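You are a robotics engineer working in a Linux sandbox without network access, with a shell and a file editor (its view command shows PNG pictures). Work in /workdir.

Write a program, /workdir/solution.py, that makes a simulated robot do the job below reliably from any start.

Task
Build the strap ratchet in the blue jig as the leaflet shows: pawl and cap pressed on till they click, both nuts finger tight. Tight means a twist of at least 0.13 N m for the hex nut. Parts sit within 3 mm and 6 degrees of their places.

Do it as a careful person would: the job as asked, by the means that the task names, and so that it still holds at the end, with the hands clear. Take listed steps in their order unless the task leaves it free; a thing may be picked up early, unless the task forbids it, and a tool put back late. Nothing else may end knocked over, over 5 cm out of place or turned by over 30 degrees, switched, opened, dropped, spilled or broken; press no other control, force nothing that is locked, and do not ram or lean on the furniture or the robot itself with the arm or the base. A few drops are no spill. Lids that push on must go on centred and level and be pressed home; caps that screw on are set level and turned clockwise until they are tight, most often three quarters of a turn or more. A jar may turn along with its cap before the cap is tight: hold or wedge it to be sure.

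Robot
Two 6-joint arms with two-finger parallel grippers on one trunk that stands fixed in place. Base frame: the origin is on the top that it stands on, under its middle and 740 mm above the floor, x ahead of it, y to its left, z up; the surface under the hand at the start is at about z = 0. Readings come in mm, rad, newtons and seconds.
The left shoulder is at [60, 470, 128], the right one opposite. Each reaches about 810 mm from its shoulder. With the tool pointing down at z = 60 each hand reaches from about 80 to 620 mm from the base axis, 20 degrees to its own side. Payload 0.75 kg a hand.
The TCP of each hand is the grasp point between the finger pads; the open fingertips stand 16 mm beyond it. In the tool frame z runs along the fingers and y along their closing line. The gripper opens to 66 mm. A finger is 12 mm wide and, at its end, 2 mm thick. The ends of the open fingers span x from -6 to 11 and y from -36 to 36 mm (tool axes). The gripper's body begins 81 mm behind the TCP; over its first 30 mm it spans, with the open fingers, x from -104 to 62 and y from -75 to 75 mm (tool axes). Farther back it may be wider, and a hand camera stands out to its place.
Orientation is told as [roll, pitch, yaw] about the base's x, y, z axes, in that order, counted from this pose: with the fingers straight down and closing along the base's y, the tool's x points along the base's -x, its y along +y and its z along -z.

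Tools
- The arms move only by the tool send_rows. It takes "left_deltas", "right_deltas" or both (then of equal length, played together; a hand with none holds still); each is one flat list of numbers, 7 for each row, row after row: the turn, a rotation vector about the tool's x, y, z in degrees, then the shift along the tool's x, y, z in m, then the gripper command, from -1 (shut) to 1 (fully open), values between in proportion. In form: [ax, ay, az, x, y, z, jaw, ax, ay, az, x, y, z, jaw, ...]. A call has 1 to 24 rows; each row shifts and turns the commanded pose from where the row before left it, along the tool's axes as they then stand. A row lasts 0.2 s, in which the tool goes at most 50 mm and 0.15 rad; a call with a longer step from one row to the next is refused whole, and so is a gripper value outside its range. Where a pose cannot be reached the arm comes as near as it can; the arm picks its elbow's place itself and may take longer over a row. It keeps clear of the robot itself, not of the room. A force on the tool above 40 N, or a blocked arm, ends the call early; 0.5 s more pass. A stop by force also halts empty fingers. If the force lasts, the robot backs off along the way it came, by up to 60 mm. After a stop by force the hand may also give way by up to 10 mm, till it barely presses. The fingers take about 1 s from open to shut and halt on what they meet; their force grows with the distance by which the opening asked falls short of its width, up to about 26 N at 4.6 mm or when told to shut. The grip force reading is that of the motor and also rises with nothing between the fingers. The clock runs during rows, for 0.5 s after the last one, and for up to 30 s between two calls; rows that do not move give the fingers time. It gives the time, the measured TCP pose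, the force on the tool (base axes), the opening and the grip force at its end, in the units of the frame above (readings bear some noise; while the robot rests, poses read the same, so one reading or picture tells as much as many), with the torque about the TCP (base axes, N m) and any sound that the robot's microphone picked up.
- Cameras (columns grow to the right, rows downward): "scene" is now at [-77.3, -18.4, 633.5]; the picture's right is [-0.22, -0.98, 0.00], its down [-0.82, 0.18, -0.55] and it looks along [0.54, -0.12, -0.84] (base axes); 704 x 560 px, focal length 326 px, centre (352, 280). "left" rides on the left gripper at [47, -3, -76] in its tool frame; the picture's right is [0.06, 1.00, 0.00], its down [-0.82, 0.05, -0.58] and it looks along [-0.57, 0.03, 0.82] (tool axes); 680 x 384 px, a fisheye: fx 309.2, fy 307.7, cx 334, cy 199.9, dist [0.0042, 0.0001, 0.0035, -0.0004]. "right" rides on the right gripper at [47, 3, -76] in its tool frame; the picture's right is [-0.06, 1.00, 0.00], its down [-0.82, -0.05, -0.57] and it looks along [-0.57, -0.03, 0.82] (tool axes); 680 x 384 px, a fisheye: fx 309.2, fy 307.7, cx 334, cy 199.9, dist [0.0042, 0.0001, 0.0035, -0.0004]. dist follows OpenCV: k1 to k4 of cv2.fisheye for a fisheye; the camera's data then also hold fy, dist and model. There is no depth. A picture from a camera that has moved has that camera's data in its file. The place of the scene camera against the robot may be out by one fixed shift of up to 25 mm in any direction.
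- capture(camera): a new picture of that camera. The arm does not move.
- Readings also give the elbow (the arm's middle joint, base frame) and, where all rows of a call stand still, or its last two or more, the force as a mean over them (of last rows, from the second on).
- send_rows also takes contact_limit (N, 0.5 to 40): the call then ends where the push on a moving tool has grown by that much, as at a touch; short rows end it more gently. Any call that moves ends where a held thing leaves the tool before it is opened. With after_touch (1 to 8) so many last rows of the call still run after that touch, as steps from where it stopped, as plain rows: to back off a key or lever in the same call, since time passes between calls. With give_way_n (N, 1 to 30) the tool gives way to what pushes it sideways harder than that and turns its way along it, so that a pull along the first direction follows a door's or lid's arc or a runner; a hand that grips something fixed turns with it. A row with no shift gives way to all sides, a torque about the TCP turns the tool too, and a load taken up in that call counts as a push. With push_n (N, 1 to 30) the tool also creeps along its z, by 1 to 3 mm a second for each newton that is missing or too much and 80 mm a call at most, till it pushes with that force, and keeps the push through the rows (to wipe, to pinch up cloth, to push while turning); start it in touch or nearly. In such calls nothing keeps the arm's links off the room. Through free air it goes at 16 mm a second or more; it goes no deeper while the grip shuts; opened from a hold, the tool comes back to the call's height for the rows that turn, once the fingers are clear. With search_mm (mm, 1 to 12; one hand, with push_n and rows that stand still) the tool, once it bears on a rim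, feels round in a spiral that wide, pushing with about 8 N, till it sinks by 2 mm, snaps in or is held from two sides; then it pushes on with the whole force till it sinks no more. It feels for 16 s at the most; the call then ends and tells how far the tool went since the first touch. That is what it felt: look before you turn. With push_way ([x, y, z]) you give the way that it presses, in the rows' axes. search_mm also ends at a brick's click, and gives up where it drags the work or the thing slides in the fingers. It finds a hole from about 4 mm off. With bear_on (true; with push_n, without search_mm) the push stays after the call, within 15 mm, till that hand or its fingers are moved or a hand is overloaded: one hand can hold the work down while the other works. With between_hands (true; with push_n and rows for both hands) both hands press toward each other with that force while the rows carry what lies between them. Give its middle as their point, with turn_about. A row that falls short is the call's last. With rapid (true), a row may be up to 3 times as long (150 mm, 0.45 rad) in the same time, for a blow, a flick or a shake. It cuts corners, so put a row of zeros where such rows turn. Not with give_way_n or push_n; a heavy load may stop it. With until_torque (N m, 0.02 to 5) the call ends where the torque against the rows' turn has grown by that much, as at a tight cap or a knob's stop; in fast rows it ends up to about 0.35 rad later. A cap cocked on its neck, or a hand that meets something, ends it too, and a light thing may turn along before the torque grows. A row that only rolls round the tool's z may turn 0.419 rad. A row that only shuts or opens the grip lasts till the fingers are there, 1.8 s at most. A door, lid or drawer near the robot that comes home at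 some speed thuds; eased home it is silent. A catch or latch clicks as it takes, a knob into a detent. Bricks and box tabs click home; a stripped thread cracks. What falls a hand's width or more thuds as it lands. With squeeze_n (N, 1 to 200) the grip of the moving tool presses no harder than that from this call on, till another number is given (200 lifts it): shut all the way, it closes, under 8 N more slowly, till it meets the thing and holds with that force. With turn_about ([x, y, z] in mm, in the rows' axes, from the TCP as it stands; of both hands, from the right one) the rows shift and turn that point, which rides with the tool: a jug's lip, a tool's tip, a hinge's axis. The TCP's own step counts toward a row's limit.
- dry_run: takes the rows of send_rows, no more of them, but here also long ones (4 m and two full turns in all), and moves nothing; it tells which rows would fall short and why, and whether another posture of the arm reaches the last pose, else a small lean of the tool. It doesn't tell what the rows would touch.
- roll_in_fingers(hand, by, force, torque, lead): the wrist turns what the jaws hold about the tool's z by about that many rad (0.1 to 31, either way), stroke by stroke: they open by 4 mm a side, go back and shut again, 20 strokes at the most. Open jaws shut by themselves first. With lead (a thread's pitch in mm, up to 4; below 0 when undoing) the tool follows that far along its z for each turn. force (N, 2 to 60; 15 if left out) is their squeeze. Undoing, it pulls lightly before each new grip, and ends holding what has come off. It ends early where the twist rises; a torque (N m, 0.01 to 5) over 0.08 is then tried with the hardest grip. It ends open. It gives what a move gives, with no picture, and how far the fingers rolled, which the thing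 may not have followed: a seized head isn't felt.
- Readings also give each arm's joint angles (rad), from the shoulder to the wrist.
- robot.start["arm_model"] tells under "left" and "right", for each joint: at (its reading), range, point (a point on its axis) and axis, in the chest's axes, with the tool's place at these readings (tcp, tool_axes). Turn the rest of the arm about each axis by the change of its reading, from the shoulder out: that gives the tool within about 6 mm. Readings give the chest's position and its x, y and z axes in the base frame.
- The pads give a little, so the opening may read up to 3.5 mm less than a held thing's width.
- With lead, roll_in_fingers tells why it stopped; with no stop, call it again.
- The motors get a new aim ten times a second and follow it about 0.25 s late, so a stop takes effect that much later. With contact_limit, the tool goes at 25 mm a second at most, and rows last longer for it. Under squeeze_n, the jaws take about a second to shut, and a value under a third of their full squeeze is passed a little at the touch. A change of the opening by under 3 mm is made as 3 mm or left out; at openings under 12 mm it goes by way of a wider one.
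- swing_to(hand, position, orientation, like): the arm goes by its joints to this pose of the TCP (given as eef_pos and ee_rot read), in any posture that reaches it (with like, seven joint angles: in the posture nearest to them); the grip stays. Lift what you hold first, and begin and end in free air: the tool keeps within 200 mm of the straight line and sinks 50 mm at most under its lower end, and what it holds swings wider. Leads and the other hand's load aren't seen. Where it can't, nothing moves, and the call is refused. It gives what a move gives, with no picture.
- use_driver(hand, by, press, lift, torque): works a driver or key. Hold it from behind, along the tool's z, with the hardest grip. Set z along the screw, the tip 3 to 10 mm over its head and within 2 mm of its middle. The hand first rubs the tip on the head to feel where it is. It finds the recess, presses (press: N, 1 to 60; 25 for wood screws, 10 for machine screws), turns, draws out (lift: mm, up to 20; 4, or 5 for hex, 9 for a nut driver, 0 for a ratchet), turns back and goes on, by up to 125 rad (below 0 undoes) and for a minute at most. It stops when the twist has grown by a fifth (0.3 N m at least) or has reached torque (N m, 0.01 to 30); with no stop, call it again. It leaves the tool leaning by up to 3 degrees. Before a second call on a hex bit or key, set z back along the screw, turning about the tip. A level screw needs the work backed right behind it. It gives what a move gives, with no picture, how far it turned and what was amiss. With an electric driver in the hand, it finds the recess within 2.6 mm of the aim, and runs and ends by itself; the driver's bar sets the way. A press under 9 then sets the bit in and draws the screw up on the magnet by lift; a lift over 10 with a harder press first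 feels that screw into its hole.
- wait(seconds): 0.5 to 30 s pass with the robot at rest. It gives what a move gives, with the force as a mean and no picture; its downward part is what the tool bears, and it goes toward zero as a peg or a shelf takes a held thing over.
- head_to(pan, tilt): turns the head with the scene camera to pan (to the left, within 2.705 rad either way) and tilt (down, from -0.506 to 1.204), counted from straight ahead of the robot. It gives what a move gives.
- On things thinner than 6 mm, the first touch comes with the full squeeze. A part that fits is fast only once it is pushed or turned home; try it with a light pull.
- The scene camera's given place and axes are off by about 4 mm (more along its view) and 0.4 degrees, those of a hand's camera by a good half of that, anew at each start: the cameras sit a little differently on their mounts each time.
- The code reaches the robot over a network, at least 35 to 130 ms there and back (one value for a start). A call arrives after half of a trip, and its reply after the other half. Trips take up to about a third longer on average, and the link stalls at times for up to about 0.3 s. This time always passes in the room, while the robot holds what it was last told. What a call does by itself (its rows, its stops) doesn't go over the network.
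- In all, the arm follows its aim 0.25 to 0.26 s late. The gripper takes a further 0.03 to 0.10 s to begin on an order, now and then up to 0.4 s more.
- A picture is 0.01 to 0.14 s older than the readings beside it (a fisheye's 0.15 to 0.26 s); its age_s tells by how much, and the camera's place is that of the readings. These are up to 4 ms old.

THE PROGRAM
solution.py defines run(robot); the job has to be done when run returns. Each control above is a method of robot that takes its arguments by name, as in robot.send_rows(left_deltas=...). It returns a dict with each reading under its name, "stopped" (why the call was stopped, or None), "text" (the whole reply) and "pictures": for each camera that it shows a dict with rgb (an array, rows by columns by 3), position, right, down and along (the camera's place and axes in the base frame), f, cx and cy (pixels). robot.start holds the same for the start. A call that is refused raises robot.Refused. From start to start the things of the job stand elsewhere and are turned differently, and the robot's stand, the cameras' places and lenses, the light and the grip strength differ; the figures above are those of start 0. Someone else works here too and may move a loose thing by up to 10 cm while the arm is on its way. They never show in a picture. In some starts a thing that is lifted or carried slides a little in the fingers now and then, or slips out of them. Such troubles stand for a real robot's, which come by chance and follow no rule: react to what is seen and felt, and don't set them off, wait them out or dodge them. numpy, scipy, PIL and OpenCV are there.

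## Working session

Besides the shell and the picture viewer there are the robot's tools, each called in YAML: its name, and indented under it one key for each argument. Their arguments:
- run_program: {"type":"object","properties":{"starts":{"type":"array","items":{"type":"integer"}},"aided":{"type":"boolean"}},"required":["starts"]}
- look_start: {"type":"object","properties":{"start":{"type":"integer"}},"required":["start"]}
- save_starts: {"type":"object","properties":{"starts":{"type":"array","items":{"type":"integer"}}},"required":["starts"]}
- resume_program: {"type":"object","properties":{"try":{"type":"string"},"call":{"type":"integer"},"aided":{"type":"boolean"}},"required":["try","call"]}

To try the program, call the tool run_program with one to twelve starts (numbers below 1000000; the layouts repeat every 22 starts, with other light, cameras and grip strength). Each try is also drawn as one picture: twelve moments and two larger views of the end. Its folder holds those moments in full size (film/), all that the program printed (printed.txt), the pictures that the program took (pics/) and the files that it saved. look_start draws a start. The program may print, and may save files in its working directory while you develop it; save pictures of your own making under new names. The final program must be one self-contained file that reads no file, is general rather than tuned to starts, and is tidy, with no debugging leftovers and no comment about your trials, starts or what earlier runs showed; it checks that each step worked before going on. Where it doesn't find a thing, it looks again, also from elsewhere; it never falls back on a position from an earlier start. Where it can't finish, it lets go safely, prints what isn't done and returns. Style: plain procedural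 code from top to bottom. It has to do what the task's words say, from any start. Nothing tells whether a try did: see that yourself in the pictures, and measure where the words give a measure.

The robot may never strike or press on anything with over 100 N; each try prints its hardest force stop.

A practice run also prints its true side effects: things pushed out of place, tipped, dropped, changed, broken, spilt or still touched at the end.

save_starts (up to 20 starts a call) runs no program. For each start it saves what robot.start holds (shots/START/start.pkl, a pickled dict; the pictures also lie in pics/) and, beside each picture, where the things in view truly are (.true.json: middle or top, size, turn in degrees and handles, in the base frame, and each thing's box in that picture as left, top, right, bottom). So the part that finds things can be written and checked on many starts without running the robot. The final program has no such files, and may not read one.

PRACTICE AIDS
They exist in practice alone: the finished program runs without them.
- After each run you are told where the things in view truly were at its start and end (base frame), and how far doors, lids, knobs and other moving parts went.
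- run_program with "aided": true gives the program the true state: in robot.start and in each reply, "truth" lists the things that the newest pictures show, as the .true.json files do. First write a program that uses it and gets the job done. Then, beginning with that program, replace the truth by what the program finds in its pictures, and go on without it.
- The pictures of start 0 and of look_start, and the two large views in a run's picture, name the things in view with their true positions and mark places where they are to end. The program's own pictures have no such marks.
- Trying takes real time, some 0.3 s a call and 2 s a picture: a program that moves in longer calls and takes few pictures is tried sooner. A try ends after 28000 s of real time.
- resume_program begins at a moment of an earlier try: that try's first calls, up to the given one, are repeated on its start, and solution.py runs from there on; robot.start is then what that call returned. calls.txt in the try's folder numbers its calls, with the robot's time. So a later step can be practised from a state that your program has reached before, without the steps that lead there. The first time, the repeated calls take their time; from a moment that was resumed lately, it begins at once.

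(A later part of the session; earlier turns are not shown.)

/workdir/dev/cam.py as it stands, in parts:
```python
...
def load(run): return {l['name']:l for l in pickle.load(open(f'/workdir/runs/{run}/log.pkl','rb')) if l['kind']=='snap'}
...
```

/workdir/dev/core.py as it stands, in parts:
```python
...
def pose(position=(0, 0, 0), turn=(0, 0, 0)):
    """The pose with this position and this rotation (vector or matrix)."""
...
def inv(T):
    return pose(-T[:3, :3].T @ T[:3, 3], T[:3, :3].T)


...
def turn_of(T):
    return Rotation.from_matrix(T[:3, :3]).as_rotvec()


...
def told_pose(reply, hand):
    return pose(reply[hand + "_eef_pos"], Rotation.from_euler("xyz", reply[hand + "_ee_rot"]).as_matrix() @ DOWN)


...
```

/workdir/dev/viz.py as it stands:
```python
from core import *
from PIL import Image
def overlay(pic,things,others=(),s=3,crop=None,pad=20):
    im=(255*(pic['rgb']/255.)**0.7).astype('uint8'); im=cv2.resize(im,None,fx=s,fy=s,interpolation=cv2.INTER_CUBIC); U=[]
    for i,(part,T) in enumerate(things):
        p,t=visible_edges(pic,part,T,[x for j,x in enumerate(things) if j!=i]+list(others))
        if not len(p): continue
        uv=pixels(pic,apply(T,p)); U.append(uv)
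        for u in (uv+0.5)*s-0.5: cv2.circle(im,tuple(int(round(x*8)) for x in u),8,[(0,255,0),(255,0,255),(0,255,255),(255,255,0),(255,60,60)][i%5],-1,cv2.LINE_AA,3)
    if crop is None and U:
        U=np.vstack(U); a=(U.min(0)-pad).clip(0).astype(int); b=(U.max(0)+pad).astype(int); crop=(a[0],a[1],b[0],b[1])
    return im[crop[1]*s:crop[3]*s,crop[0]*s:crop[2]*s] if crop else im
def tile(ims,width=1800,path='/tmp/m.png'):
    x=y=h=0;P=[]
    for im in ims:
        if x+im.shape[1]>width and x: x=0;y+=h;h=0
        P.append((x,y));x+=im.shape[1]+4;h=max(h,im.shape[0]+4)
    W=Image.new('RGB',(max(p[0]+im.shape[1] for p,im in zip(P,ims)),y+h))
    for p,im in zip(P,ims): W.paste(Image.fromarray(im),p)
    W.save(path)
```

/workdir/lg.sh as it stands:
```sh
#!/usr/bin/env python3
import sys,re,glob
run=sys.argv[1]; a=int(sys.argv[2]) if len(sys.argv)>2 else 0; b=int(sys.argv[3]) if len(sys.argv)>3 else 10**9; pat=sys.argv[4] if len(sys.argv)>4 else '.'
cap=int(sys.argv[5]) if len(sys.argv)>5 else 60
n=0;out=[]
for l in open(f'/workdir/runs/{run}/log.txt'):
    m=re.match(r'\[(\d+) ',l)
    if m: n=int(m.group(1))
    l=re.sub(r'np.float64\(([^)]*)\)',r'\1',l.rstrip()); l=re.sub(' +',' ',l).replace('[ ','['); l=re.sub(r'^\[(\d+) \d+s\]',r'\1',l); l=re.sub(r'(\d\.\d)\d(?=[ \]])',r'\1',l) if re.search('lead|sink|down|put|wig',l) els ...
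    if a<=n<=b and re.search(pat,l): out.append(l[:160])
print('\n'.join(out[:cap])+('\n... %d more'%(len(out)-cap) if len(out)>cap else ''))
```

run_program:
  starts: [1,17,12,5]

```text
start 1: the program ran to its end; ended at 1731 s after 1308 calls; force stops 1, the hardest at 43 N; side effects: none; picture: runs/039_start1/film.png
truly, at the start (base frame, mm): slotted spool middle [71.0, -81.0, 49.0], turned -75.0 degrees; lower handle arm middle [430.0, 396.0, 67.0], turned -84.0 degrees; toothed wheel middle [306.0, -171.0, 23.0], turned -86.0 degrees; lower frame plate middle [356.0, 383.0, 59.0], turned -84.0 degrees; spacer sleeve middle [454.0, -74.0, 27.0], turned -115.0 degrees; handle grip middle [403.0, -188.0, 44.0], turned 158.0 degrees; upper frame plate middle [281.0, 375.0, 28.0], turned -84.0 degrees; toothed wheel middle [314.0, -271.0, 23.0], turned -86.0 degrees; upper handle arm middle [206.0, 372.0, 23.0], turned -84.0 degrees; locking pawl middle [189.0, -58.0, 7.0], turned 169.0 degrees; spool cap middle [477.0, -151.0, 7.0], turned -82.0 degrees; hex nut middle [196.0, 20.0, 6.0], turned -33.0 degrees; hex nut middle [174.0, 109.0, 6.0], turned -67.0 degrees; plate rest middle [321.0, 382.0, 11.0], turned -84.0 degrees; ratchet parts board middle [311.0, -231.0, 14.0], turned -86.0 degrees
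truly, at the end (base frame, mm): slotted spool middle [300.0, 100.0, 65.0], turned -90.0 degrees; lower handle arm middle [300.0, 44.0, 72.0], turned -89.0 degrees; toothed wheel middle [300.0, 99.0, 32.0], turned -89.0 degrees; lower frame plate middle [300.0, 146.0, 72.0], turned -91.0 degrees; spacer sleeve middle [302.0, 199.0, 65.0], turned -96.0 degrees; handle grip middle [302.0, -16.0, 65.0], turned 145.0 degrees; upper frame plate middle [300.0, 146.0, 99.0], turned -91.0 degrees; toothed wheel middle [299.0, 100.0, 98.0], turned -91.0 degrees; upper handle arm middle [300.0, 44.0, 102.0], turned -89.0 degrees; locking pawl middle [301.0, 144.0, 103.0], turned -93.0 degrees; spool cap middle [300.0, 100.0, 112.0], turned -30.0 degrees; hex nut middle [301.0, 199.0, 102.0], turned 2.0 degrees; hex nut middle [301.0, -16.0, 110.0], turned -55.0 degrees; plate rest middle [321.0, 382.0, 11.0], turned -84.0 degrees; ratchet parts board middle [311.0, -231.0, 14.0], turned -86.0 degrees
t [0.9  0.93 0.96 0.85] [ 0.7   0.49  3.17  0.   -0.01  1.49]
[1306 1722s] checkpoint built13
[1308 1731s] ALL DONE
[1308 1731s] end wall 2792 cpu 87

start 17: the program ran to its end; ended at 2632 s after 1083 calls; force stops 0; side effects: none; picture: runs/039_start17/film.png
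truly, at the start (base frame, mm): slotted spool middle [438.0, -43.0, 49.0], turned -127.0 degrees; lower handle arm middle [404.0, 322.0, 67.0], turned -81.0 degrees; toothed wheel middle [350.0, -240.0, 23.0], turned -90.0 degrees; lower frame plate middle [331.0, 306.0, 59.0], turned -81.0 degrees; spacer sleeve middle [260.0, 35.0, 27.0], turned 105.0 degrees; handle grip middle [177.0, -396.0, 35.0], turned -3.0 degrees; upper frame plate middle [257.0, 295.0, 28.0], turned -81.0 degrees; toothed wheel middle [350.0, -340.0, 23.0], turned -90.0 degrees; upper handle arm middle [182.0, 289.0, 23.0], turned -81.0 degrees; locking pawl middle [563.0, -358.0, 7.0], turned 120.0 degrees; spool cap middle [176.0, -323.0, 7.0], turned -126.0 degrees; hex nut middle [265.0, -264.0, 15.0], turned -56.0 degrees; hex nut middle [451.0, 8.0, 6.0], turned 116.0 degrees; plate rest middle [296.0, 304.0, 11.0], turned -81.0 degrees; ratchet parts board middle [350.0, -300.0, 14.0], turned -90.0 degrees; leaflet middle [630.0, -64.0, 133.0], turned -90.0 degrees
truly, at the end (base frame, mm): slotted spool middle [350.0, 0.0, 65.0], turned -88.0 degrees; lower handle arm middle [351.0, -54.0, 72.0], turned -90.0 degrees; toothed wheel middle [350.0, 1.0, 32.0], turned -88.0 degrees; lower frame plate middle [350.0, 47.0, 72.0], turned -90.0 degrees; spacer sleeve middle [260.0, 35.0, 27.0], turned 105.0 degrees; handle grip middle [352.0, -114.0, 65.0], turned 50.0 degrees; upper frame plate middle [257.0, 295.0, 28.0], turned -81.0 degrees; toothed wheel middle [350.0, -340.0, 23.0], turned -90.0 degrees; upper handle arm middle [182.0, 289.0, 23.0], turned -81.0 degrees; locking pawl middle [563.0, -358.0, 7.0], turned 120.0 degrees; spool cap middle [176.0, -323.0, 7.0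], turned -126.0 degrees; hex nut middle [265.0, -264.0, 15.0], turned -56.0 degrees; hex nut middle [451.0, 8.0, 6.0], turned 116.0 degrees; ratchet parts board middle [350.0, -300.0, 14.0], turned -90.0 degrees; plate rest middle [296.0, 304.0, 11.0], turned -81.0 degrees
raise Trouble(f"the {name} does not get into its place")
<run_path>.Trouble: the grip does not get into its place

[1083 2632s] end wall 2061 cpu 136

start 12: the program ran to its end; ended at 1442 s after 1214 calls; force stops 1, the hardest at 40 N; side effects: none; picture: runs/039_start12/film.png
truly, at the start (base frame, mm): slotted spool middle [212.0, -46.0, 49.0], turned 50.0 degrees; lower handle arm middle [463.0, 367.0, 67.0], turned -69.0 degrees; toothed wheel middle [336.0, -195.0, 23.0], turned -92.0 degrees; lower frame plate middle [395.0, 335.0, 59.0], turned -69.0 degrees; spacer sleeve middle [473.0, -15.0, 27.0], turned -24.0 degrees; handle grip middle [535.0, -407.0, 35.0], turned -33.0 degrees; upper frame plate middle [325.0, 309.0, 28.0], turned -69.0 degrees; toothed wheel middle [333.0, -295.0, 23.0], turned -92.0 degrees; upper handle arm middle [253.0, 287.0, 23.0], turned -69.0 degrees; locking pawl middle [502.0, -132.0, 7.0], turned -131.0 degrees; spool cap middle [114.0, -114.0, 7.0], turned -165.0 degrees; hex nut middle [319.0, -446.0, 6.0], turned 70.0 degrees; hex nut middle [464.0, -78.0, 6.0], turned -20.0 degrees; ratchet parts board middle [334.0, -255.0, 14.0], turned -92.0 degrees; plate rest middle [361.0, 326.0, 11.0], turned -69.0 degrees; leaflet middle [659.0, 93.0, 133.0], turned -89.0 degrees
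truly, at the end (base frame, mm): slotted spool middle [350.0, 50.0, 65.0], turned 90.0 degrees; lower handle arm middle [349.0, -4.0, 72.0], turned -91.0 degrees; toothed wheel middle [351.0, 50.0, 32.0], turned -91.0 degrees; lower frame plate middle [351.0, 97.0, 72.0], turned -90.0 degrees; spacer sleeve middle [351.0, 151.0, 65.0], turned -21.0 degrees; handle grip middle [349.0, -63.0, 65.0], turned 50.0 degrees; upper frame plate middle [351.0, 97.0, 99.0], turned -91.0 degrees; toothed wheel middle [350.0, 50.0, 98.0], turned -92.0 degrees; upper handle arm middle [350.0, -4.0, 102.0], turned -91.0 degrees; locking pawl middle [352.0, 94.0, 103.0], turned -93.0 degrees; spool cap middle [350.0, 50.0, 112.0], turned -139.0 degrees; hex nut middle [230.0, -67.0, 6.0], turned 152.0 degrees; hex nut middle [349.0, -64.0, 120.0], turned 141.0 degrees; ratchet parts board middle [334.0, -255.0, 14.0], turned -92.0 degrees; plate rest middle [361.0, 326.0, 11.0], turned -69.0 degrees; leaflet middle [659.0, 93.0, 133.0], turned -89.0 degrees
  raise Trouble(f"the {name} does not get into its place")
<run_path>.Trouble: the nut does not get into its place

[1214 1442s] end wall 2740 cpu 90

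start 5: the program ran to its end; ended at 525 s after 327 calls; force stops 0; side effects: none; picture: runs/039_start5/film.png
truly, at the start (base frame, mm): slotted spool middle [167.0, 63.0, 49.0], turned -83.0 degrees; lower handle arm middle [436.0, 432.0, 67.0], turned -67.0 degrees; toothed wheel middle [356.0, -157.0, 23.0], turned -88.0 degrees; lower frame plate middle [369.0, 398.0, 59.0], turned -67.0 degrees; spacer sleeve middle [258.0, 95.0, 27.0], turned -77.0 degrees; handle grip middle [484.0, -65.0, 35.0], turned -43.0 degrees; upper frame plate middle [300.0, 368.0, 28.0], turned -67.0 degrees; toothed wheel middle [360.0, -257.0, 23.0], turned -88.0 degrees; upper handle arm middle [229.0, 343.0, 23.0], turned -67.0 degrees; locking pawl middle [100.0, -131.0, 7.0], turned -166.0 degrees; spool cap middle [454.0, 1.0, 7.0], turned 107.0 degrees; hex nut middle [243.0, 46.0, 6.0], turned 62.0 degrees; hex nut middle [609.0, -213.0, 6.0], turned -1.0 degrees; ratchet parts board middle [358.0, -217.0, 14.0], turned -88.0 degrees; plate rest middle [336.0, 387.0, 11.0], turned -67.0 degrees; leaflet middle [652.0, 38.0, 133.0], turned -92.0 degrees
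truly, at the end (base frame, mm): slotted spool middle [350.0, 99.0, 65.0], turned -91.0 degrees; lower handle arm middle [350.0, 44.0, 72.0], turned -90.0 degrees; toothed wheel middle [160.0, 0.0, 2.0], turned -90.0 degrees; lower frame plate middle [369.0, 398.0, 59.0], turned -67.0 degrees; spacer sleeve middle [258.0, 95.0, 27.0], turned -77.0 degrees; handle grip middle [484.0, -65.0, 35.0], turned -43.0 degrees; upper frame plate middle [300.0, 368.0, 28.0], turned -67.0 degrees; toothed wheel middle [360.0, -257.0, 23.0], turned -88.0 degrees; upper handle arm middle [229.0, 343.0, 23.0], turned -67.0 degrees; locking pawl middle [100.0, -131.0, 7.0], turned -166.0 degrees; spool cap middle [454.0, 1.0, 7.0], turned 107.0 degrees; hex nut middle [243.0, 46.0, 6.0], turned 62.0 degrees; hex nut middle [609.0, -213.0, 6.0], turned -1.0 degrees; ratchet parts board middle [359.0, -217.0, 14.0], turned -88.0 degrees
   raise Trouble(f"the {name} does not get into its place")
<run_path>.Trouble: the wheel does not get into its place

[327 525s] end wall 440 cpu 53
```

```bash
cd /workdir; ./lg.sh 039_start1 0 9999 "=====|TROUBLE|put |built |MISPL|!!|push|tighten|SOUND" 100
```

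```text
127 ===== spool plan left from [71. -79. 48.] tilt 0 lean -0 turn -135 to [300. 99. 16.] [-1. 0.6 1.4 0. 1.14 -0.2 ]
148 put 0 [0.3 0.3 0.2 0.3 -0.5 -0.1] pull [1.4 -1. 5.3]
153 built spool [0.95 0.95 0.96 0.95] [-0.19 -0.3 0.01 0.14 0.13 -0.98]
153 ===== lower handle arm plan left from [437. 392. 68.] tilt 0 lean 20 turn 75 to [300. 99. 26.] [-1.21 0.78 1.12 0.32 1.05 -1.08]
176 put 0 [0.8 0.0 2.5 -0.6 1.0 -0. ] pull [0.5 -0.1 -3.7]
180 put 1 [0.8 0.1 0.6 -0.0 0.0 0.1] pull [0. -0.6 -3.9]
185 built lower handle arm [0.9 0.9 0.9 0.89] [1.01 0.08 1.01 0.3 -0.03 0.15]
185 ===== wheel plan right from [306. -171. 23.] tilt 0 lean 20 turn -13 to [300. 99. 30.] [1.15 0.99 0.79 0.07 1.01 -0.21]
212 put 0 [0.6 -0.8 0.9 -0.3 -0.0 0.9] pull [1. -0.6 -3.9]
217 built wheel [0.82 0.83 0.8 0.82] [-0.61 0.77 1.04 0.06 -0.03 1.6 ]
217 ===== lower frame plate plan left from [359. 380. 60.] tilt 0 lean -0 turn 180 to [300. 98. 34.] [-0.97 0.5 1.45 0. 1.18 0.61]
239 put 0 [0.3 0.3 0.4 0.5 -0.6 0.0] pull [0.7 0.2 4.2]
244 built lower frame plate [0.96 0.94 0.96 0.93] [0.04 0.28 0.77 -0.08 -0.33 0.05]
244 ===== grip plan right from [402. -190. 46.] tilt 0 lean 10 turn 75 to [299. -17. 30.] [1.09 0.7 1.2 -0.01 1.06 0.06]
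268 put 0 [0.2 1.5 1.5 0.5 -0.2 -0.1] pull [0.1 -1.4 -5.4]
273 built grip [0.92 0.92 0.92 0.95] [-0.37 0.56 0.06 0.1 0.05 0.3 ]
273 ===== sleeve plan left from [454. -76. 28.] tilt 0 lean 30 turn -60 to [300. 198. 38.] [-0.86 0.1 2.15 0.09 0.38 -0.14]
301 put 0 [0.3 -0.6 0.1 -0.1 -0.1 1.1] pull [0.6 1.4 -3.6]
306 built sleeve [0.92 0.92 0.93 0.92] [0.18 0.15 0.01 0.07 0.05 0.9 ]
306 ===== upper frame plate plan left from [287. 373. 29.] tilt 0 lean -0 turn 180 to [299. 98. 92.] [-0.94 0.43 1.5 0. 1.22 0.65]
322 put 0 [0.2 0.2 0.3 0.6 -1.0 0.1] pull [0.5 -0. 4.2]
327 built upper frame plate [0.97 0.97 0.96 0.97] [0.22 0.16 0.58 -0.05 -0.09 0.23]
328 ===== wheel plan right from [313. -272. 24.] tilt 0 lean 30 turn -13 to [300. 98. 96.] [1.14 0.81 0.95 0.12 0.88 -0.25]
349 put 0 [-0.2 -0.1 -0.3 -0.2 -3.0 0.4] pull [0.5 -0.9 2.6]
354 built wheel [0.77 0.77 0.73 0.77] [-0.44 0.03 -0.02 0.05 -0.04 1.68]
360 ===== upper handle arm plan left from [212. 374. 24.] tilt 0 lean 20 turn 0 to [300. 99. 100.] [-1.12 0.98 0.6 0.16 1.88 0.48]
386 put 0 [1.0 0.0 0.1 0.2 -0.2 0.2] pull [1.7 -0. 1.6]
391 built upper handle arm [0.91 0.91 0.91 0.91] [1.16 0.11 0.32 -0.01 -0.02 0.29]
391 ===== cap plan right from [475. -154. 9.] tilt 0 lean 30 turn 30 to [300. 98. 105.] [1.15 0.79 0.92 0.09 0.91 -0.19]
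413 put 0 [1.4 0.5 0.7 -0.9 -0.1 0.0] pull [1.1 -3.8 -5.8]
418 built cap [0.89 0.89 0.89 0.87] [-0.18 0.23 0.56 0.02 0.03 -2.69]
426 push 12 [-0.59 1.27 3.03] [2.6 14.5 17.3]
 SOUND 427 heard snap
427 push 19 [-0.35 2.01 1.85] [0.1 11.6 22.2] snap
430 built cap [0.86 0.86 0.86 0.84] [-0.22 1.03 -0.19 0.02 0.04 0.66]
430 ===== pawl plan left from [188. -57. 7.] tilt 0 lean 10 turn 135 to [304. 153. 96.] [-0.99 0.41 1.49 0.17 1.28 -1.81]
451 put 0 [1.3 -0.6 3.5 0.2 0.7 -1.8] pull [2. 1.1 -4.7]
456 put 1 [1.2 -0.2 2.6 0.5 1.2 -8.2 ] pull [1.5 1.9 -8.1]
461 built pawl [0.54 0.95 0.95 0.95] [0.48 -0.98 0.76 0.11 -0. -10.25]
461 MISPLACED pawl
461 ===== pawl plan left from [300. 144. 103.] tilt 0 lean -0 turn 15 to [305. 154. 96.] [-0.92 0.4 1.49 0. 1.25 0.42]
480 put 0 [-0.0 0.2 0.2 0.4 1.0 -0.8] pull [2.4 1.7 -4. ]
485 built pawl [0.54 0.95 0.94 0.94] [-0.14 -0.42 3.15 0.07 0. 42.64]
485 MISPLACED pawl
485 ===== pawl plan left from [309. 143. 105.] tilt 0 lean -0 turn 15 to [305. 152. 96.] [-0.92 0.4 1.49 -0. 1.25 0.41]
 SOUND 502 heard snap
503 put 0 [-0.0 -0.1 0.4 0.5 0.5 -1.0] pull [2.5 1.4 -3.4]
508 built pawl [0.93 0.93 0.93 0.93] [-0.1 -0.18 1.27 0.07 -0.07 -0.73]
515 built pawl [0.92 0.92 0.94 0.92] [0.04 -0.09 1.1 0.05 -0.06 -1.04]
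518 ===== nut plan right from [196. 21. 9.] tilt 0 lean -0 turn 180 to [299. -16. 104.] [1.09 0.77 0.88 0. 1.49 0.05]
553 put 0 [-0.4 0.0 3.8 2.1 -23.0 2.4] pull [-11.6 7.7 -5.9]
565 put 1 [1.6 -0.3 15.3 -5.4 20.9 -4.2] pull [-12.4 9.4 -6. ]
 !! 568 send_rows stopped in row 4 (right hand): the force on the tool passed its limit at 43 N (the readings are from after the stop); the commanded pose is no
577 put 2 [2.2 -0.5 14.9 -4.3 -1.1 0.7] pull [-0.1 0.4 -3.1]
585 put 3 [0.4 -0.4 14.9 -0.3 -1.0 0.0] pull [-0.2 -0.2 -2.4]
595 put 4 [-0.8 -0.6 15.1 -0.3 -0.6 0.6] pull [-1.5 0.2 -2. ]
603 put 5 [-1.1 0.2 16.3 0.0 0.0 0.6] pull [1.6 -0.9 -1.8]
603 TROUBLE the nut does not go onto its seat
964 ===== nut plan right from [163. -31. 22.] tilt 0 lean -0 turn 180 to [299. -16. 104.] [1.09 0.78 0.88 0. 1.49 0.06]
967 TROUBLE the fingers missed the nut
976 ===== nut plan right from [162. -32. 8.] tilt 0 lean -0 turn 180 to [299. -16. 104.] [1.09 0.78 0.88 0. 1.49 0.06]
983 TROUBLE the fingers missed the nut
992 ===== nut plan right from [162. -32. 7.] tilt 0 lean -0 turn 180 to [299. -16. 104.] [1.09 0.78 0.88 0. 1.49 0.06]
996 ===== nut plan left from [176. 110. 8.] tilt 0 lean -0 turn -120 to [299. -16. 104.] [-1.11 0.91 0.64 0. 1.59 -0.05]
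1017 put 0 [0.1 0.6 12.4 -0.9 0.0 -0.1 ] pull [2.7 2.6 -5.2]
 !! 1075 send_rows stopped in row 16 (left hand): the torque grew by the amount asked; the commanded pose is now the measured one []
1084 tighten friction 0.0 [0. 0.35 0.42] w 18.2
1088 built nut [0.69 0.78 0.75 0.71] [0.22 -0.37 3.63 0.05 -0.04 4.82]
1089 ===== nut plan left from [97. -9. 9.] tilt 0 lean -0 turn 0 to [302. 198. 96.] [-0.85 0.28 1.66 0. 1.2 -0.04]
1093 TROUBLE the fingers missed the nut
1098 ===== nut plan left from [95. -6. 6.] tilt 0 lean -0 turn 0 to [302. 198. 96.] [-0.85 0.28 1.66 0. 1.2 -0.04]
1101 TROUBLE the fingers missed the nut
1106 ===== nut plan left from [95. -6. 6.] tilt 0 lean -0 turn 0 to [302. 198. 96.] [-0.85 0.28 1.66 0. 1.2 -0.04]
1128 put 0 [0.9 0.0 15.0 1.8 -1.4 -0.4] pull [10. -0. -2.8]
1136 put 1 [0.1 0.3 15.0 1.7 -1.0 -0.1] pull [9.9 1. -2.8]
1145 put 2 [-0.9 -1.0 15.0 1.7 -1.0 -0.6] pull [11.4 0.8 -2.8]
1153 put 3 [-0.4 0.4 15.0 2.0 -1. -0.3] pull [10.8 1.5 -2.5]
1161 put 4 [-1.4 -0.3 14.9 1.9 -1.0 -0.2] pull [11.3 0.5 -2.4]
1170 put 5 [0.5 -0.2 15.0 1.2 -1.9 -0.3] pull [10.8 -0.4 -2.9]
1170 TROUBLE the nut does not go onto its seat
1184 ===== nut plan left from [153. 162. 6.] tilt 0 lean -0 turn 0 to [301. 198. 96.] [-0.85 0.28 1.66 0. 1.2 -0.06]
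1205 put 0 [0.1 -0.4 12.5 1.3 -2.1 -0.0] pull [11. 0.5 -2.2]
1244 TROUBLE the fingers missed the nut
1251 built nut [0.38 0.9 0.9 0.91] [0.62 -0.13 7.39 0.01 0. 15.7 ]
1254 TROUBLE the fingers missed the nut
1260 built nut [0.31 0.88 0.88 0.91] [0.66 -0.17 7.28 0.01 0.01 16.79]
 !! 1290 send_rows stopped in row 18 (left hand): the torque grew by the amount asked; the commanded pose is now the measured one []
1302 tighten friction 0.05 [0. 0.21 0.32 0.35] w 18.2
1306 built nut [0.9 0.93 0.96 0.85] [0.7 0.49 3.17 0. -0.01 1.49]
```

View /workdir/runs/039_start1/film.png

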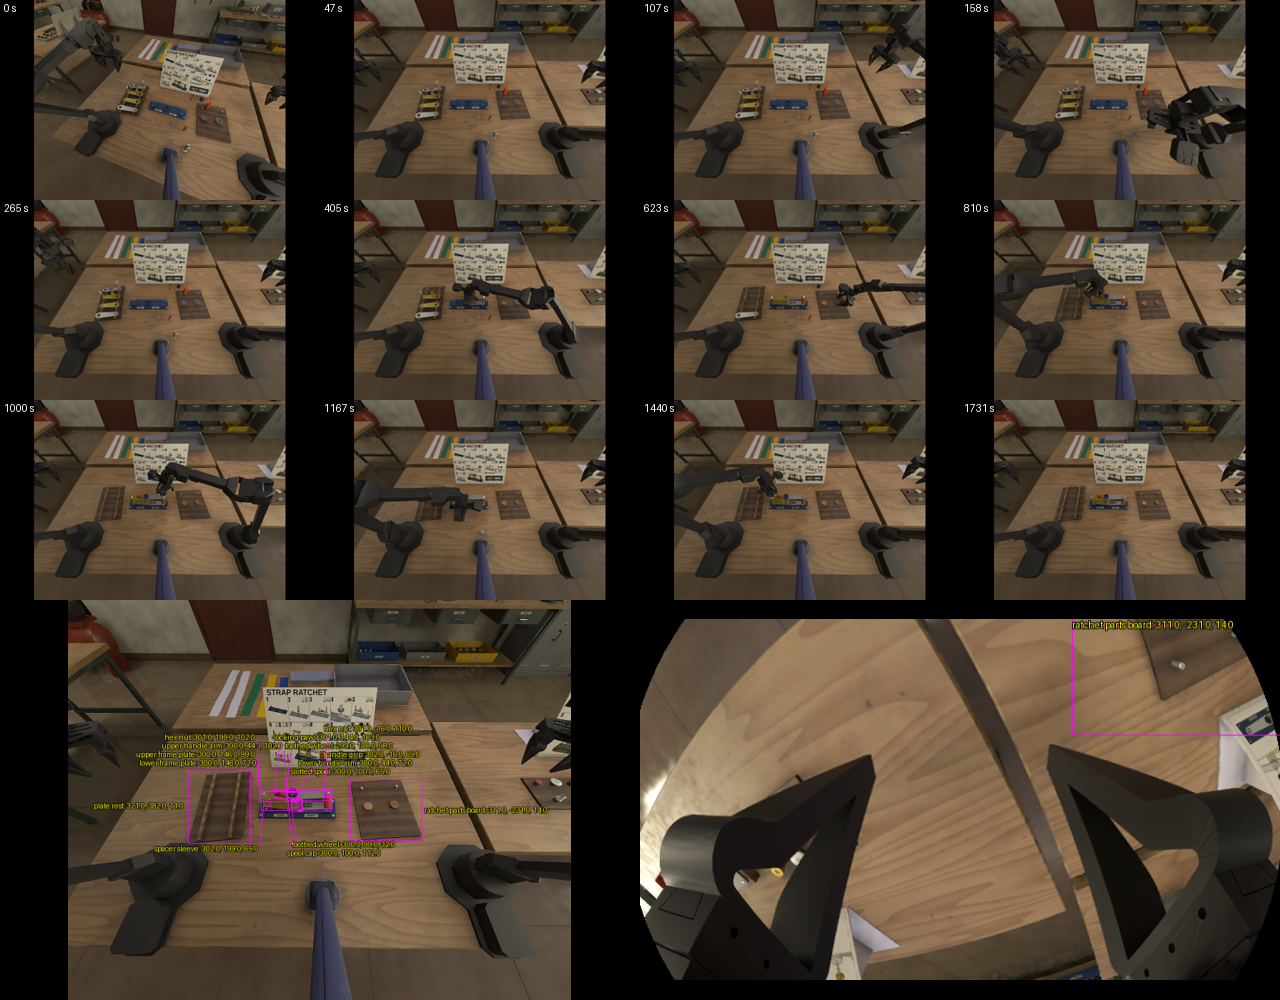

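```bash
cd /workdir && ./lg.sh 039_start1 518 568 . 70
```

```text
518 ===== nut plan right from [196. 21. 9.] tilt 0 lean -0 turn 180 to [299. -16. 104.] [1.09 0.77 0.88 0. 1.49 0.05]
522 seen nut found 0.80 free 0.80 tilt 0 [0.67 -1.91 -1.04 0. -0. -0.96]
523 down [10.8 -4.3 -3.6] lag -10.0
524 down [10.0 -4.0 -3.9] lag -10.5
525 down [8.1 -3.3 -3.7] lag -11.1
526 down [7.9 -3.0 -3.5 ] lag -11.8
527 down [-1.7 -0.2 -2.8] lag -12.4
528 down [-2.4 -0.0 -3.0] lag -12.4
529 down [-2.5 0.0 -3.0] lag -12.0
531 closed 18.2 short -3.1
533 held found 0.89 [-7.6 0.25 1.18 1.78 -1.92 -0.84] w 18.2
533 checkpoint held11
536 held found 0.79 [0.1 -0.02 -0.3 -0.35 -2.54 0.72] w 17.9
536 jig found 0.65 [-0.65 1.17 0.26 0. 0. 0.04]
536 mate found 0.95 [-0.01 -0.37 0.01 -0.01 0.01 0.17]
537 again [1.77 10.51 15.71 1.05 -1.14 -0.48] pull [-7.8 6.9 7.8]
538 lead 18 [0.0 6.6 15.7 -0.8 -0.5 -0.6] pull [-13.4 10.2 8.1]
539 lead 18 [-0.6 3.8 15.7 -2.1 -0.3 -0.4] pull [-16.9 11.4 8.4]
540 lead 18 [-0.5 1.3 15.9 -3.2 -0.3 0.2] pull [-18.4 11.6 8.5]
541 lead 18 [-0.1 -0.6 16.0 -3.8 -0.4 0.2] pull [-17.9 11.1 8.5]
542 lead 14 [0.0 -1.7 15.0 -4.0 -0.4 0.1] pull [-16.4 10.5 5.4]
543 lead 13 [0.2 -1.9 14.8 -4.0 -0.5 0.1] pull [-14.6 9.9 3. ]
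544 lead 12 [0.1 -1.5 14.7 -3.6 -0.5 -0.4] pull [-13.2 9.3 0.6]
545 lead 12 [-0.6 -0.7 14.5 -3.2 -0.4 -0.1] pull [-12.8 8.5 -1.8]
546 lead 12 [-0.3 -0.4 14.0 -3.2 -0.4 0.1] pull [-12.5 8.2 -3.8]
548 wiggle [1.2 -1.3 6.8 -3.0 -1.7 0.4] pull [-11.1 8.8 4.2]
549 sink [1. -1.2 6.3 -2.9 -1.5 0.4] pull [-11.2 8.6 0.7]
550 sink [0.6 -1.2 3.5 -2.9 -1.4 0.4] pull [-11.4 8.3 -0.5]
551 sink [0.0 -1.3 1.6 -2.8 -1.3 0.4] pull [-11.6 7.8 -2.6]
552 sink [-0.0 -1.3 1.6 -2.8 -1.0 0.4] pull [-11.6 7.7 -5.9]
553 held found 0.48 [-2.85 -0.19 -2.37 4.65 22.13 -1.56] w 16.7
553 jig found 0.72 [-0.48 1.11 0.02 0. 0. 0.04]
553 mate found 0.88 [-0.71 0.08 -0. 0. 0.02 -0.21]
553 put 0 [-0.4 0.0 3.8 2.1 -23.0 2.4] pull [-11.6 7.7 -5.9]
554 again [2.59 9.89 18.99 1.19 -1.08 -0.59] pull [-6.7 7.5 4.6]
555 lead 18 [0.7 8.4 18.3 -0.5 -0.5 -0.3] pull [-13.1 12.3 4.7]
556 lead 18 [0.7 8.3 18.1 -2.3 -0.2 -0.3] pull [-19.6 16.9 5.1]
557 lead 18 [-0.2 -4.2 8.5 -5.0 -0.9 -0.0] pull [-16.1 14.2 15. ]
558 lead 18 [-0.5 -3.5 8.2 -4.4 -0.8 -0.1 ] pull [-13.4 12.2 14.4]
559 lead 18 [-0.4 -3.6 8.0 -3.5 -0.8 0.2] pull [-10.5 10. 13.8]
560 sink [-0.6 -3.5 8.0 -3.4 -0.8 0.2] pull [-10.6 9.9 9.8]
561 sink [-1.5 -3.5 7.8 -3.4 -0.5 0.2] pull [-11.1 9.2 6. ]
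562 sink [-1.6 -3.4 7.7 -3.4 -0.0 0.3] pull [-11.2 9.3 2.1]
563 sink [-1.9 -3.1 7.7 -3.5 0.3 0.2] pull [-11.6 9.3 -1.9]
564 sink [-2.3 -2.2 7.9 -3.4 0.6 0.1] pull [-12.4 9.4 -6. ]
565 held found 0.71 [1.61 0.69 -8.22 -0.72 -20.73 2.95] w 16.7
565 jig found 0.58 [-0.16 -0.64 0.82 0. 0. -0.23]
565 mate found 0.68 [-0.37 0.95 0.04 0. 0.02 -0.03]
565 put 1 [1.6 -0.3 15.3 -5.4 20.9 -4.2] pull [-12.4 9.4 -6. ]
566 again [3.02 9.62 25.95 0.84 -0.45 -0.58] pull [-6.4 8.1 -2.5]
567 lead 20 [1.7 9.1 25.4 -0.8 -0.1 -0.4 ] pull [-13.3 14.1 -7.7]
 !! 568 send_rows stopped in row 4 (right hand): the force on the tool passed its limit at 43 N (the readings are from after the stop); the commanded pose is no
568 lead 19 [-1.3 0.9 13.8 -3.6 -0.4 -0.6] pull [0. 0. 0.]
```

```bash
cd /workdir && ./lg.sh 039_start12 0 9999 "=====|TROUBLE|put |built |MISPL|!!|push|tighten|SOUND" 100 | cut -c1-130
```

```text
94 ===== spool plan left from [214. -48. 47.] tilt 0 lean 10 turn -135 to [352. 48. 16.] [-0.98 0.72 1.2 0.04 1.05 -0.2 ]
119 put 0 [-0.4 -0.2 0.4 -0.1 -0.0 0.4] pull [1.3 -0.3 -1.7]
124 built spool [0.92 0.92 0.92 0.92] [0.64 0.48 -0.61 0.12 0.02 -0.69]
124 ===== lower handle arm plan left from [467. 364. 67.] tilt 0 lean 30 turn -105 to [353. 47. 26.] [-1.21 0.97 0.83 0.48 1.06 2.
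147 put 0 [-0.1 -0.7 5.4 0.2 1.5 1.0] pull [0.9 0.6 -3.6]
152 put 1 [-0.2 -0.0 3.0 -0.1 1.2 0.7] pull [-0.6 0.5 -8.5]
157 put 2 [-0.2 0.1 1.5 0.0 0.5 0.5] pull [-1.4 0.8 -9.5]
162 built lower handle arm [0.96 0.96 0.96 0.97] [-0.24 -0.54 0.3 -0.01 0.12 0.5 ]
162 ===== wheel plan right from [338. -197. 25.] tilt 0 lean 20 turn -13 to [352. 47. 30.] [1.02 0.91 0.95 0.13 0.95 -0.38]
188 put 0 [-0.4 -0.3 0.7 0.1 -0.0 0.4] pull [-2.2 0.1 -5.4]
193 built wheel [0.86 0.86 0.87 0.8 ] [0.11 0.36 0.94 0.03 -0.03 0.55]
193 ===== lower frame plate plan left from [398. 333. 59.] tilt 0 lean -0 turn 180 to [353. 48. 34.] [-0.94 0.74 1.07 -0. 1.33 0.6
217 put 0 [-0.1 0.2 0.1 0.4 -0.2 0.2] pull [0.9 1. 4. ]
222 built lower frame plate [0.98 0.98 0.98 0.97] [-0.41 0.19 0.11 -0.02 -0.18 0.32]
222 ===== grip plan right from [536. -411. 34.] tilt 0 lean -0 turn 0 to [352. -68. 30.] [0.95 0.77 1.09 -0. 1.29 -0.62]
244 put 0 [0.6 0.4 0.4 0.6 -0.2 -0.1] pull [-1.4 1.4 1.4]
249 built grip [0.93 0.9 0.95 0.92] [-0.53 -0.12 -0.84 0.04 -0.07 -0.66]
249 ===== sleeve plan left from [475. -19. 28.] tilt 0 lean 30 turn -45 to [353. 147. 38.] [-0.85 0.31 1.88 0.07 0.43 -0.11]
254 ===== sleeve plan left from [474. -18. 28.] tilt 0 lean 30 turn -60 to [353. 147. 38.] [-0.85 0.31 1.88 0.07 0.43 -0.11]
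256 ===== sleeve plan left from [474. -18. 28.] tilt 0 lean 30 turn -75 to [353. 147. 38.] [-0.85 0.31 1.88 0.07 0.43 -0.11]
278 put 0 [1.1 -1.0 0.8 1.0 -0.4 -0.1] pull [0.4 1.3 -3.5]
283 built sleeve [0.99 0.97 0.98 0.98] [0.18 0.32 -0.25 0.12 0.12 2.13]
283 ===== upper frame plate plan left from [329. 307. 29.] tilt 0 lean -0 turn 180 to [352. 48. 92.] [-0.91 0.66 1.13 0. 1.35 0.66
301 put 0 [-0.4 -0.2 0.6 0.5 -1.3 -0.3] pull [0.8 1.5 3. ]
306 built upper frame plate [0.98 0.98 0.98 0.98] [-0.48 -0.47 -0.25 -0.02 0.03 -0.38]
307 ===== wheel plan right from [334. -297. 25.] tilt 0 lean 30 turn -13 to [353. 48. 96.] [1. 0.74 1.07 0.22 0.85 -0.44]
331 put 0 [0.0 -0.1 -0.1 0.3 -2.7 0.3] pull [-1.2 1.7 1.9]
336 built wheel [0.93 0.93 0.9 0.94] [-0.69 0.26 0. -0.01 -0. 0.53]
337 ===== upper handle arm plan left from [256. 286. 23.] tilt 0 lean 20 turn 0 to [352. 49. 100.] [-0.95 0.73 1.02 -0.22 1.11 0.6
361 put 0 [2.5 0.6 -0.7 0.1 -0.4 -0.0] pull [1.4 1.5 -3.7]
366 built upper handle arm [0.97 0.97 0.97 0.97] [1.38 0.95 -0.14 0. -0.32 -0.18]
373 ===== cap plan left from [115. -115. 6.] tilt 0 lean 20 turn -90 to [353. 48. 106.] [-0.95 0.53 1.3 -0.04 0.96 0.12]
393 put 0 [-0.5 -1.3 1.9 1.5 -0.6 0.4] pull [1.7 3.6 -5.6]
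398 built cap [0.83 0.83 0.83 0.83] [-1.33 -0.15 1.29 0.01 -0.04 0.11]
402 push 12 [1.19 -1.95 1.36] [3.2 -3.9 17.8]
403 push 19 [2.28 -2.81 1.55] [2.7 -2.7 23.6]
 SOUND 404 heard snap
404 push 26 [4.74 -3.53 1.47] [1.5 -0.6 32. ] snap
407 built cap [0.93 0.93 0.96 0.91] [-0.85 0.3 0.64 -0.01 -0.02 0.35]
407 ===== pawl plan right from [502. -135. 9.] tilt 0 lean 30 turn 150 to [357. 102. 96.] [1.1 0.92 0.73 -0.04 0.98 0.08]
430 put 0 [-1.4 0.1 1.5 -0.1 0.3 0.7] pull [-0.9 0.4 -5.3]
435 built pawl [0.96 0.96 0.96 0.96] [0.03 -0.12 1.09 0.05 0.03 0.69]
445 push 12 [0.49 1.95 2.91] [3.1 1.1 15.2]
 SOUND 446 heard snap
446 push 19 [1.19 3.1 -0.53] [4.5 5.4 22.5] snap
449 built pawl [0.94 0.94 0.94 0.95] [-0.38 -0.3 0.61 0.08 0.05 -0.9 ]
449 ===== nut plan right from [464. -80. 7.] tilt 0 lean -0 turn 60 to [352. -66. 104.] [0.94 0.72 0.97 -0. 1.45 -0.11]
473 put 0 [-0.1 0.0 12.0 1.6 -1.3 -1.0] pull [0.9 5.3 -6.8]
 !! 475 send_rows stopped in row 3 (right hand): the torque grew by the amount asked; the commanded pose is now the measured one [
 !! 479 send_rows stopped in row 7 (right hand): the force on the tool passed its limit at 40 N (the readings are from after the s
479 TROUBLE the right arm was stopped on its way
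485 built nut [0.16 0.28 0.24 0.27] [-0.12 -0.57 9.18 0.02 -0. -20.78]
485 MISPLACED nut
503 ===== nut plan right from [318. -447. 9.] tilt 0 lean -0 turn -60 to [353. -66. 104.] [0.94 0.72 0.98 0. 1.45 -0.11]
525 put 0 [3.0 -0.0 30.6 0.1 -1.5 -0.0] pull [-4.4 2.4 -32.4]
536 put 1 [-4.1 -3.7 29.3 2.1 -1.6 -1.5] pull [-8.1 3.9 -32.6]
547 put 2 [-5.9 -1.9 28.6 -2.6 -2.1 -0.3] pull [-10.1 7. -32.2]
558 put 3 [-2.4 -4.4 29.0 -0.9 -2.2 -0.2] pull [-10.5 6.6 -33.8]
569 put 4 [5.7 -2.0 28.3 -0.6 -2.8 1.0] pull [-7.2 3.5 -33.5]
580 put 5 [-0.9 -2. 28.3 -0.4 -2.5 -0.0] pull [-9.3 6.3 -32.7]
580 TROUBLE the nut does not go onto its seat
955 ===== nut plan right from [232. -68. 10.] tilt 0 lean -0 turn -60 to [353. -66. 104.] [0.94 0.72 0.98 0. 1.45 -0.11]
958 TROUBLE the fingers missed the nut
962 ===== nut plan right from [231. -71. 8.] tilt 0 lean -0 turn -60 to [353. -66. 104.] [0.94 0.72 0.98 0. 1.45 -0.11]
965 TROUBLE the fingers missed the nut
969 ===== nut plan right from [231. -70. 7.] tilt 0 lean -0 turn -60 to [353. -66. 104.] [0.94 0.72 0.98 0. 1.45 -0.11]
972 TROUBLE the fingers missed the nut
976 ===== nut plan right from [231. -71. 8.] tilt 0 lean -0 turn -60 to [353. -66. 104.] [0.94 0.72 0.98 0. 1.45 -0.11]
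979 TROUBLE the fingers missed the nut
983 ===== nut plan right from [231. -70. 7.] tilt 0 lean -0 turn -60 to [353. -66. 104.] [0.94 0.72 0.98 0. 1.45 -0.11]
986 TROUBLE the fingers missed the nut
990 ===== nut plan right from [231. -70. 7.] tilt 0 lean -0 turn -60 to [353. -66. 104.] [0.94 0.72 0.98 0. 1.45 -0.11]
993 TROUBLE the fingers missed the nut
997 ===== nut plan right from [231. -71. 8.] tilt 0 lean -0 turn -60 to [353. -66. 104.] [0.94 0.72 0.98 0. 1.45 -0.11]
1019 TROUBLE the jig is not where it was
1033 ===== nut plan right from [232. -68. 8.] tilt 0 lean -0 turn -60 to [353. -66. 104.] [0.94 0.72 0.98 0. 1.45 -0.11]
1056 put 0 [7.4 3.3 24.6 -2.9 -4.7 0.4] pull [3.5 0.5 -28. ]
1067 put 1 [-0.2 -2.5 24.2 -1.5 -1.3 -0.4] pull [-3.5 4.3 -21.8]
1078 put 2 [-0.4 -2.3 24.8 -0.9 -2.2 -0.7] pull [-6.8 6.7 -28.8]
1089 put 3 [-0.2 -2.8 25.0 -0.4 -2.5 -1.4] pull [-4.8 5.1 -29.7]
1100 put 4 [0.4 -0.3 25.9 -1.2 -1.8 -0.2] pull [-2.4 3.9 -30.8]
1111 put 5 [0.7 -3.2 24.8 -1.7 -2.1 3.2] pull [-4.4 3.6 -30. ]
1111 TROUBLE the nut does not go onto its seat
1124 ===== nut plan right from [232. -69. 9.] tilt 0 lean -0 turn -60 to [351. -66. 104.] [0.95 0.71 0.98 0. 1.45 -0.08]
1147 put 0 [0.2 -0.7 24.0 -1.2 -1.7 0.4] pull [-3.6 5.3 -26.9]
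1158 put 1 [0.3 -1.8 24.3 -0.8 -2.3 -0.8] pull [-4.9 5.5 -29. ]
1169 put 2 [-0.6 -2.0 24.2 -0.4 -1.5 -0.6] pull [-5.9 6. -28.1]
1180 put 3 [0.9 -2.8 24.2 -2.1 -2.1 0.2] pull [-0.9 2. -29.2]
1191 put 4 [1.3 -3.2 24.1 -0.9 -2.8 -0.0] pull [-6.8 7.1 -29.1]
1202 put 5 [-0.7 -0.6 24.2 -0.9 -2.3 -0.4] pull [-3.4 4.6 -29. ]
1202 TROUBLE the nut does not go onto its seat
```

```bash
cd /workdir && cat dev/kv.py; cat > dev/aim1.py <<'EOF'
import sys,pickle; sys.path.insert(0,'/workdir/dev')
from core import *
np.set_printoptions(precision=1,suppress=True,linewidth=200)
run,hand,a,b=sys.argv[1],sys.argv[2],int(sys.argv[3]),int(sys.argv[4])
L=[e for e in pickle.load(open(f'/workdir/runs/{run}/log.pkl','rb')) if e[0]!='keep']
aim=told_pose(L[0][2],hand)
for n,(name,k,r) in enumerate(L):
    if name=='send_rows' and hand+'_deltas' in k:
        for row in np.array(k[hand+'_deltas']).reshape(-1,7): aim=aim@pose(row[3:6]*1000,np.radians(row[:3]))
        told=told_pose(r,hand)
        if a<=n<=b:
            print(n,len(k[hand+'_deltas'])//7,{x:y for x,y in k.items() if 'delta' not in x and x!='push_way'},told[:3,3],'aim-told',aim[:3,3]-told[:3,3],57.3*turn_of(aim@inv(told)),'F',np.array(r[hand+'_force']),'Tq',r[hand+'_wrist_torque'],'w',r[hand+'_width'],(r['stopped'] or '')[:60])
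            if 'push_n' in k and len(sys.argv)>5: print(r['text'][:900])
        if r['stopped'] or 'push_n' in k: aim=told
EOF
python3 dev/aim1.py 039_start1 right 422 432 v;  python3 dev/aim1.py 039_start1 right 516 523
```

```text
import sys,pickle,glob
sys.path.insert(0,'/workdir/dev')
import core
from core import *
import viz
np.set_printoptions(precision=2,suppress=True,linewidth=200)
DEG=np.array([1,1,1,57.3,57.3,57.3])
def rundir(n): return (glob.glob(f'/workdir/runs/{n}') or sorted(glob.glob(f'/workdir/runs/{n}*')))[-1]
def keeps(run):
    L=pickle.load(open(rundir(run)+'/log.pkl','rb')); out=[]
    for l in L:
        if l[0]=='keep':
            p=prepare(l[2]); p['tag']=l[1]
            a=[a for a in p['arms'].values() if size((tool(a)@a.mount)[:3,3]-p['eye'][:3,3])<1]
            p['arm']=a[0] if a else None
            p['cover']=fingers(inv(a[0].mount),a[0].opening) if a else []
            out.append(p)
    return out
def ov(p,things,s=3,crop=None,pad=20,label=None):
    im=viz.overlay(p,[(a,inv(p['eye'])@T) for a,T in things],p['cover'],s,crop,pad).copy()
    cv2.putText(im,label or f"{p.get('n')} {p.get('tag')}",(3,14),0,0.5,(255,255,0),1); return im
def raw(p,crop=(0,0,680,384),s=2): return ov(p,[],s,crop)
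import json
FULL = {"spool": "slotted spool", "wheel": "toothed wheel", "grip": "handle grip", "sleeve": "spacer sleeve", "cap": "spool cap", "pawl": "locking pawl", "nut": "hex nut","board":"ratchet parts board","rest":"plate rest"}
def truth(s,name): return [t for t in json.load(open(f'/workdir/shots/{s%22}/pics/000_scene.true.json'))['things'] if t['name']==FULL.get(name,name)]
def survey(run):
    """scan pictures with the converged calibration"""
    d=pickle.load(open(rundir(run)+'/ck_cal.pkl','rb')); K=[p for p in keeps(run) if p['tag'] in('scan','sight','scene')]
    arms.update(d['arms']); cell.__dict__.update(d['cell'].__dict__); fit_arms(); out=[]
    for p in K:
        if p['tag']=='scene': cell.scene=p; continue
        if p['arm'] is None: continue
        a=arms[p['arm'].hand]; a.told=p['arm'].told; p['eye']=tool(a)@a.mount; p['cover']=fingers(inv(a.mount),66); p['hand']=a.hand; out.append(p)
    return out
def around(p,P,r=40,s=4):
    u=pixels(p,apply(inv(p['eye']),P)).astype(int); return raw(p,(max(u[0]-r,0),max(u[1]-r,0),u[0]+r,u[1]+r),s)
def sees(p,P):
    c=apply(inv(p['eye']),np.array([P],float)); return in_picture(p,pixels(p,c),15)[0] and not hidden(c,np.zeros(3),p['cover'])[0]

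def calls(run):
    """calls[n] = (name, args, reply) of call n (1-based)"""
    return [e for e in pickle.load(open(rundir(run)+'/log.pkl','rb')) if e[0]!='keep']
422 3 {} [293.4 101.6 138.5] aim-told [ 7.8 -6.  -3.4] [-0.6 -0.3 -0.7] F [-3.3 -2.2  8.8] Tq [0.23, 0.07, -0.01] w 0.0 
423 3 {} [293.7 100.6 138.6] aim-told [ 9.1 -7.1 -5. ] [-0.8 -0.2 -1. ] F [-7.4 -7.7  6. ] Tq [0.39, 0.0, 0.01] w 0.0 
424 3 {} [294.3 100.4 138.6] aim-told [ 9.8 -8.  -6.7] [-1.1 -0.1 -1.1] F [-5.3 -4.7  7.3] Tq [0.41, 0.04, 0.01] w 0.0 
425 3 {} [294.3 100.4 138.5] aim-told [10.3 -8.9 -8.3] [-1.5 -0.2 -1.2] F [ 2.6 14.  16.5] Tq [-0.3, 0.23, 0.06] w 0.0 
426 7 {'push_n': 12} [294.3 100.7 138.4] aim-told [10.3 -9.2 -8.2] [-1.6 -0.2 -1.2] F [ 2.6 14.5 17.3] Tq [-0.27, 0.26, 0.08] w 0.0 
clock: 757.4
left_eef_pos: [281.6, 574.1, 255.6]
left_ee_rot: [-0.052, 0.023, 0.441]
left_force: [-1.3, -0.9, -0.3]
left_mean force: [-0.74, -0.33, 0.02]
left_wrist_torque: [-0.02, 0.03, -0.03]
left_width: 66.1
left_gripper_force: 0.0
left_joint angles: [-0.482, -0.358, 0.0, 1.845, 0.051, 1.681, -0.033]
left_elbow: [16.0, 446.9, 430.0]
right_eef_pos: [294.3, 100.7, 138.4]
right_ee_rot: [-0.088, -0.495, 1.4]
right_force: [2.6, 14.5, 17.3]
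right_mean force: [2.5, 14.69, 17.39]
right_wrist_torque: [-0.27, 0.26, 0.08]
right_width: 0.0
right_gripper_force: 24.7
right_joint angles: [1.175, 0.616, 0.0, 1.038, 0.023, 0.986, -0.211]
right_elbow: [146.1, -265.1, 338.9]
right joints allow a turn about the tool's z of: [3.142, -2.793]
chest position: [0.1, -0.0, 128.1]
chest axes: [[1.0, 0.0, 0.0002], [0.0, 1.0, 0.0], [-0.0002, 0.0, 1.0]]
head pan, tilt: [0.0, 1.0]
427 7 {'push_n': 19} [294.4 101.2 137.2] aim-told [-0.1 -0.5  1.2] [-0.8  0.4  0.4] F [ 0.1 11.6 22.2] Tq [-0.31, 0.31, 0.05] w 0.0 
clock: 759.5
left_eef_pos: [281.6, 574.1, 255.6]
left_ee_rot: [-0.052, 0.023, 0.441]
left_force: [-1.3, 0.0, -0.3]
left_mean force: [-0.92, -0.67, -0.14]
left_wrist_torque: [-0.01, 0.01, -0.02]
left_width: 66.1
left_gripper_force: 0.1
left_joint angles: [-0.482, -0.358, 0.0, 1.845, 0.051, 1.681, -0.033]
left_elbow: [16.0, 446.9, 430.0]
right_eef_pos: [294.4, 101.2, 137.2]
right_ee_rot: [-0.093, -0.51, 1.396]
right_force: [0.1, 11.6, 22.2]
right_mean force: [1.18, 12.21, 20.57]
right_wrist_torque: [-0.31, 0.31, 0.05]
right_width: 0.0
right_gripper_force: 25.0
right_joint angles: [1.176, 0.607, 0.0, 1.061, 0.021, 0.956, -0.204]
right_elbow: [145.0, -267.2, 340.0]
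right joints allow a turn about the tool's z of: [3.142, -2.793]
chest position: [0.1, -0.0, 128.1]
chest axes: [[1.0, 0.0, 0.0002], [0.0, 1.0, 0.0001], [-0.0002, -0.0001, 1.0]]
head pan, tilt: [0.0, 1.0]
heard: snap
428 7 {} [300.4  97.4 157.2] aim-told [-6.1  3.7 60.6] [ 6.  -1.5  0.4] F [ 0.9  2.3 -4.8] Tq [0.11, -0.11, -0.02] w 0.0 
429 5 {} [303.6  96.3 159.1] aim-told [-6.9  5.2 49.2] [ 5.2 -1.3  0.6] F [-3.7 -7.3 -6.4] Tq [0.25, -0.16, -0.02] w 66.1 
431 24 {} [ 332.4 -564.6  288.4] aim-told [-9.2  1.9  1. ] [ 2.3 -1.1 -0. ] F [ 8.6 -3.   5.6] Tq [-0.1, -0.32, 0.03] w 66.1 
432 7 {} [ 295.7 -580.2  267.5] aim-told [-0.9  1.1 -6.1] [ 2.4 -0.6  0.5] F [ 2.2 -0.1  6.1] Tq [0.13, 0.29, 0.0] w 66.1 
520 24 {} [ 367.1 -136.3  182.1] aim-told [-4.1  9.1 20.2] [ 3.4 -0.8  1. ] F [-10.7 -10.3  -4.6] Tq [0.03, -0.01, 0.01] w 66.1 
521 18 {} [200.9  17.4  57.9] aim-told [-7.9  9.3 19.8] [ 3.  -0.4  0.6] F [0.7 3.3 5. ] Tq [-0.29, 0.09, -0.03] w 66.1 
523 8 {} [204.3  19.6  15.5] aim-told [-10.6   5.3  10.1] [1.1 0.2 0.8] F [1.1 2.  9.8] Tq [0.52, -0.04, -0.01] w 31.5 
```

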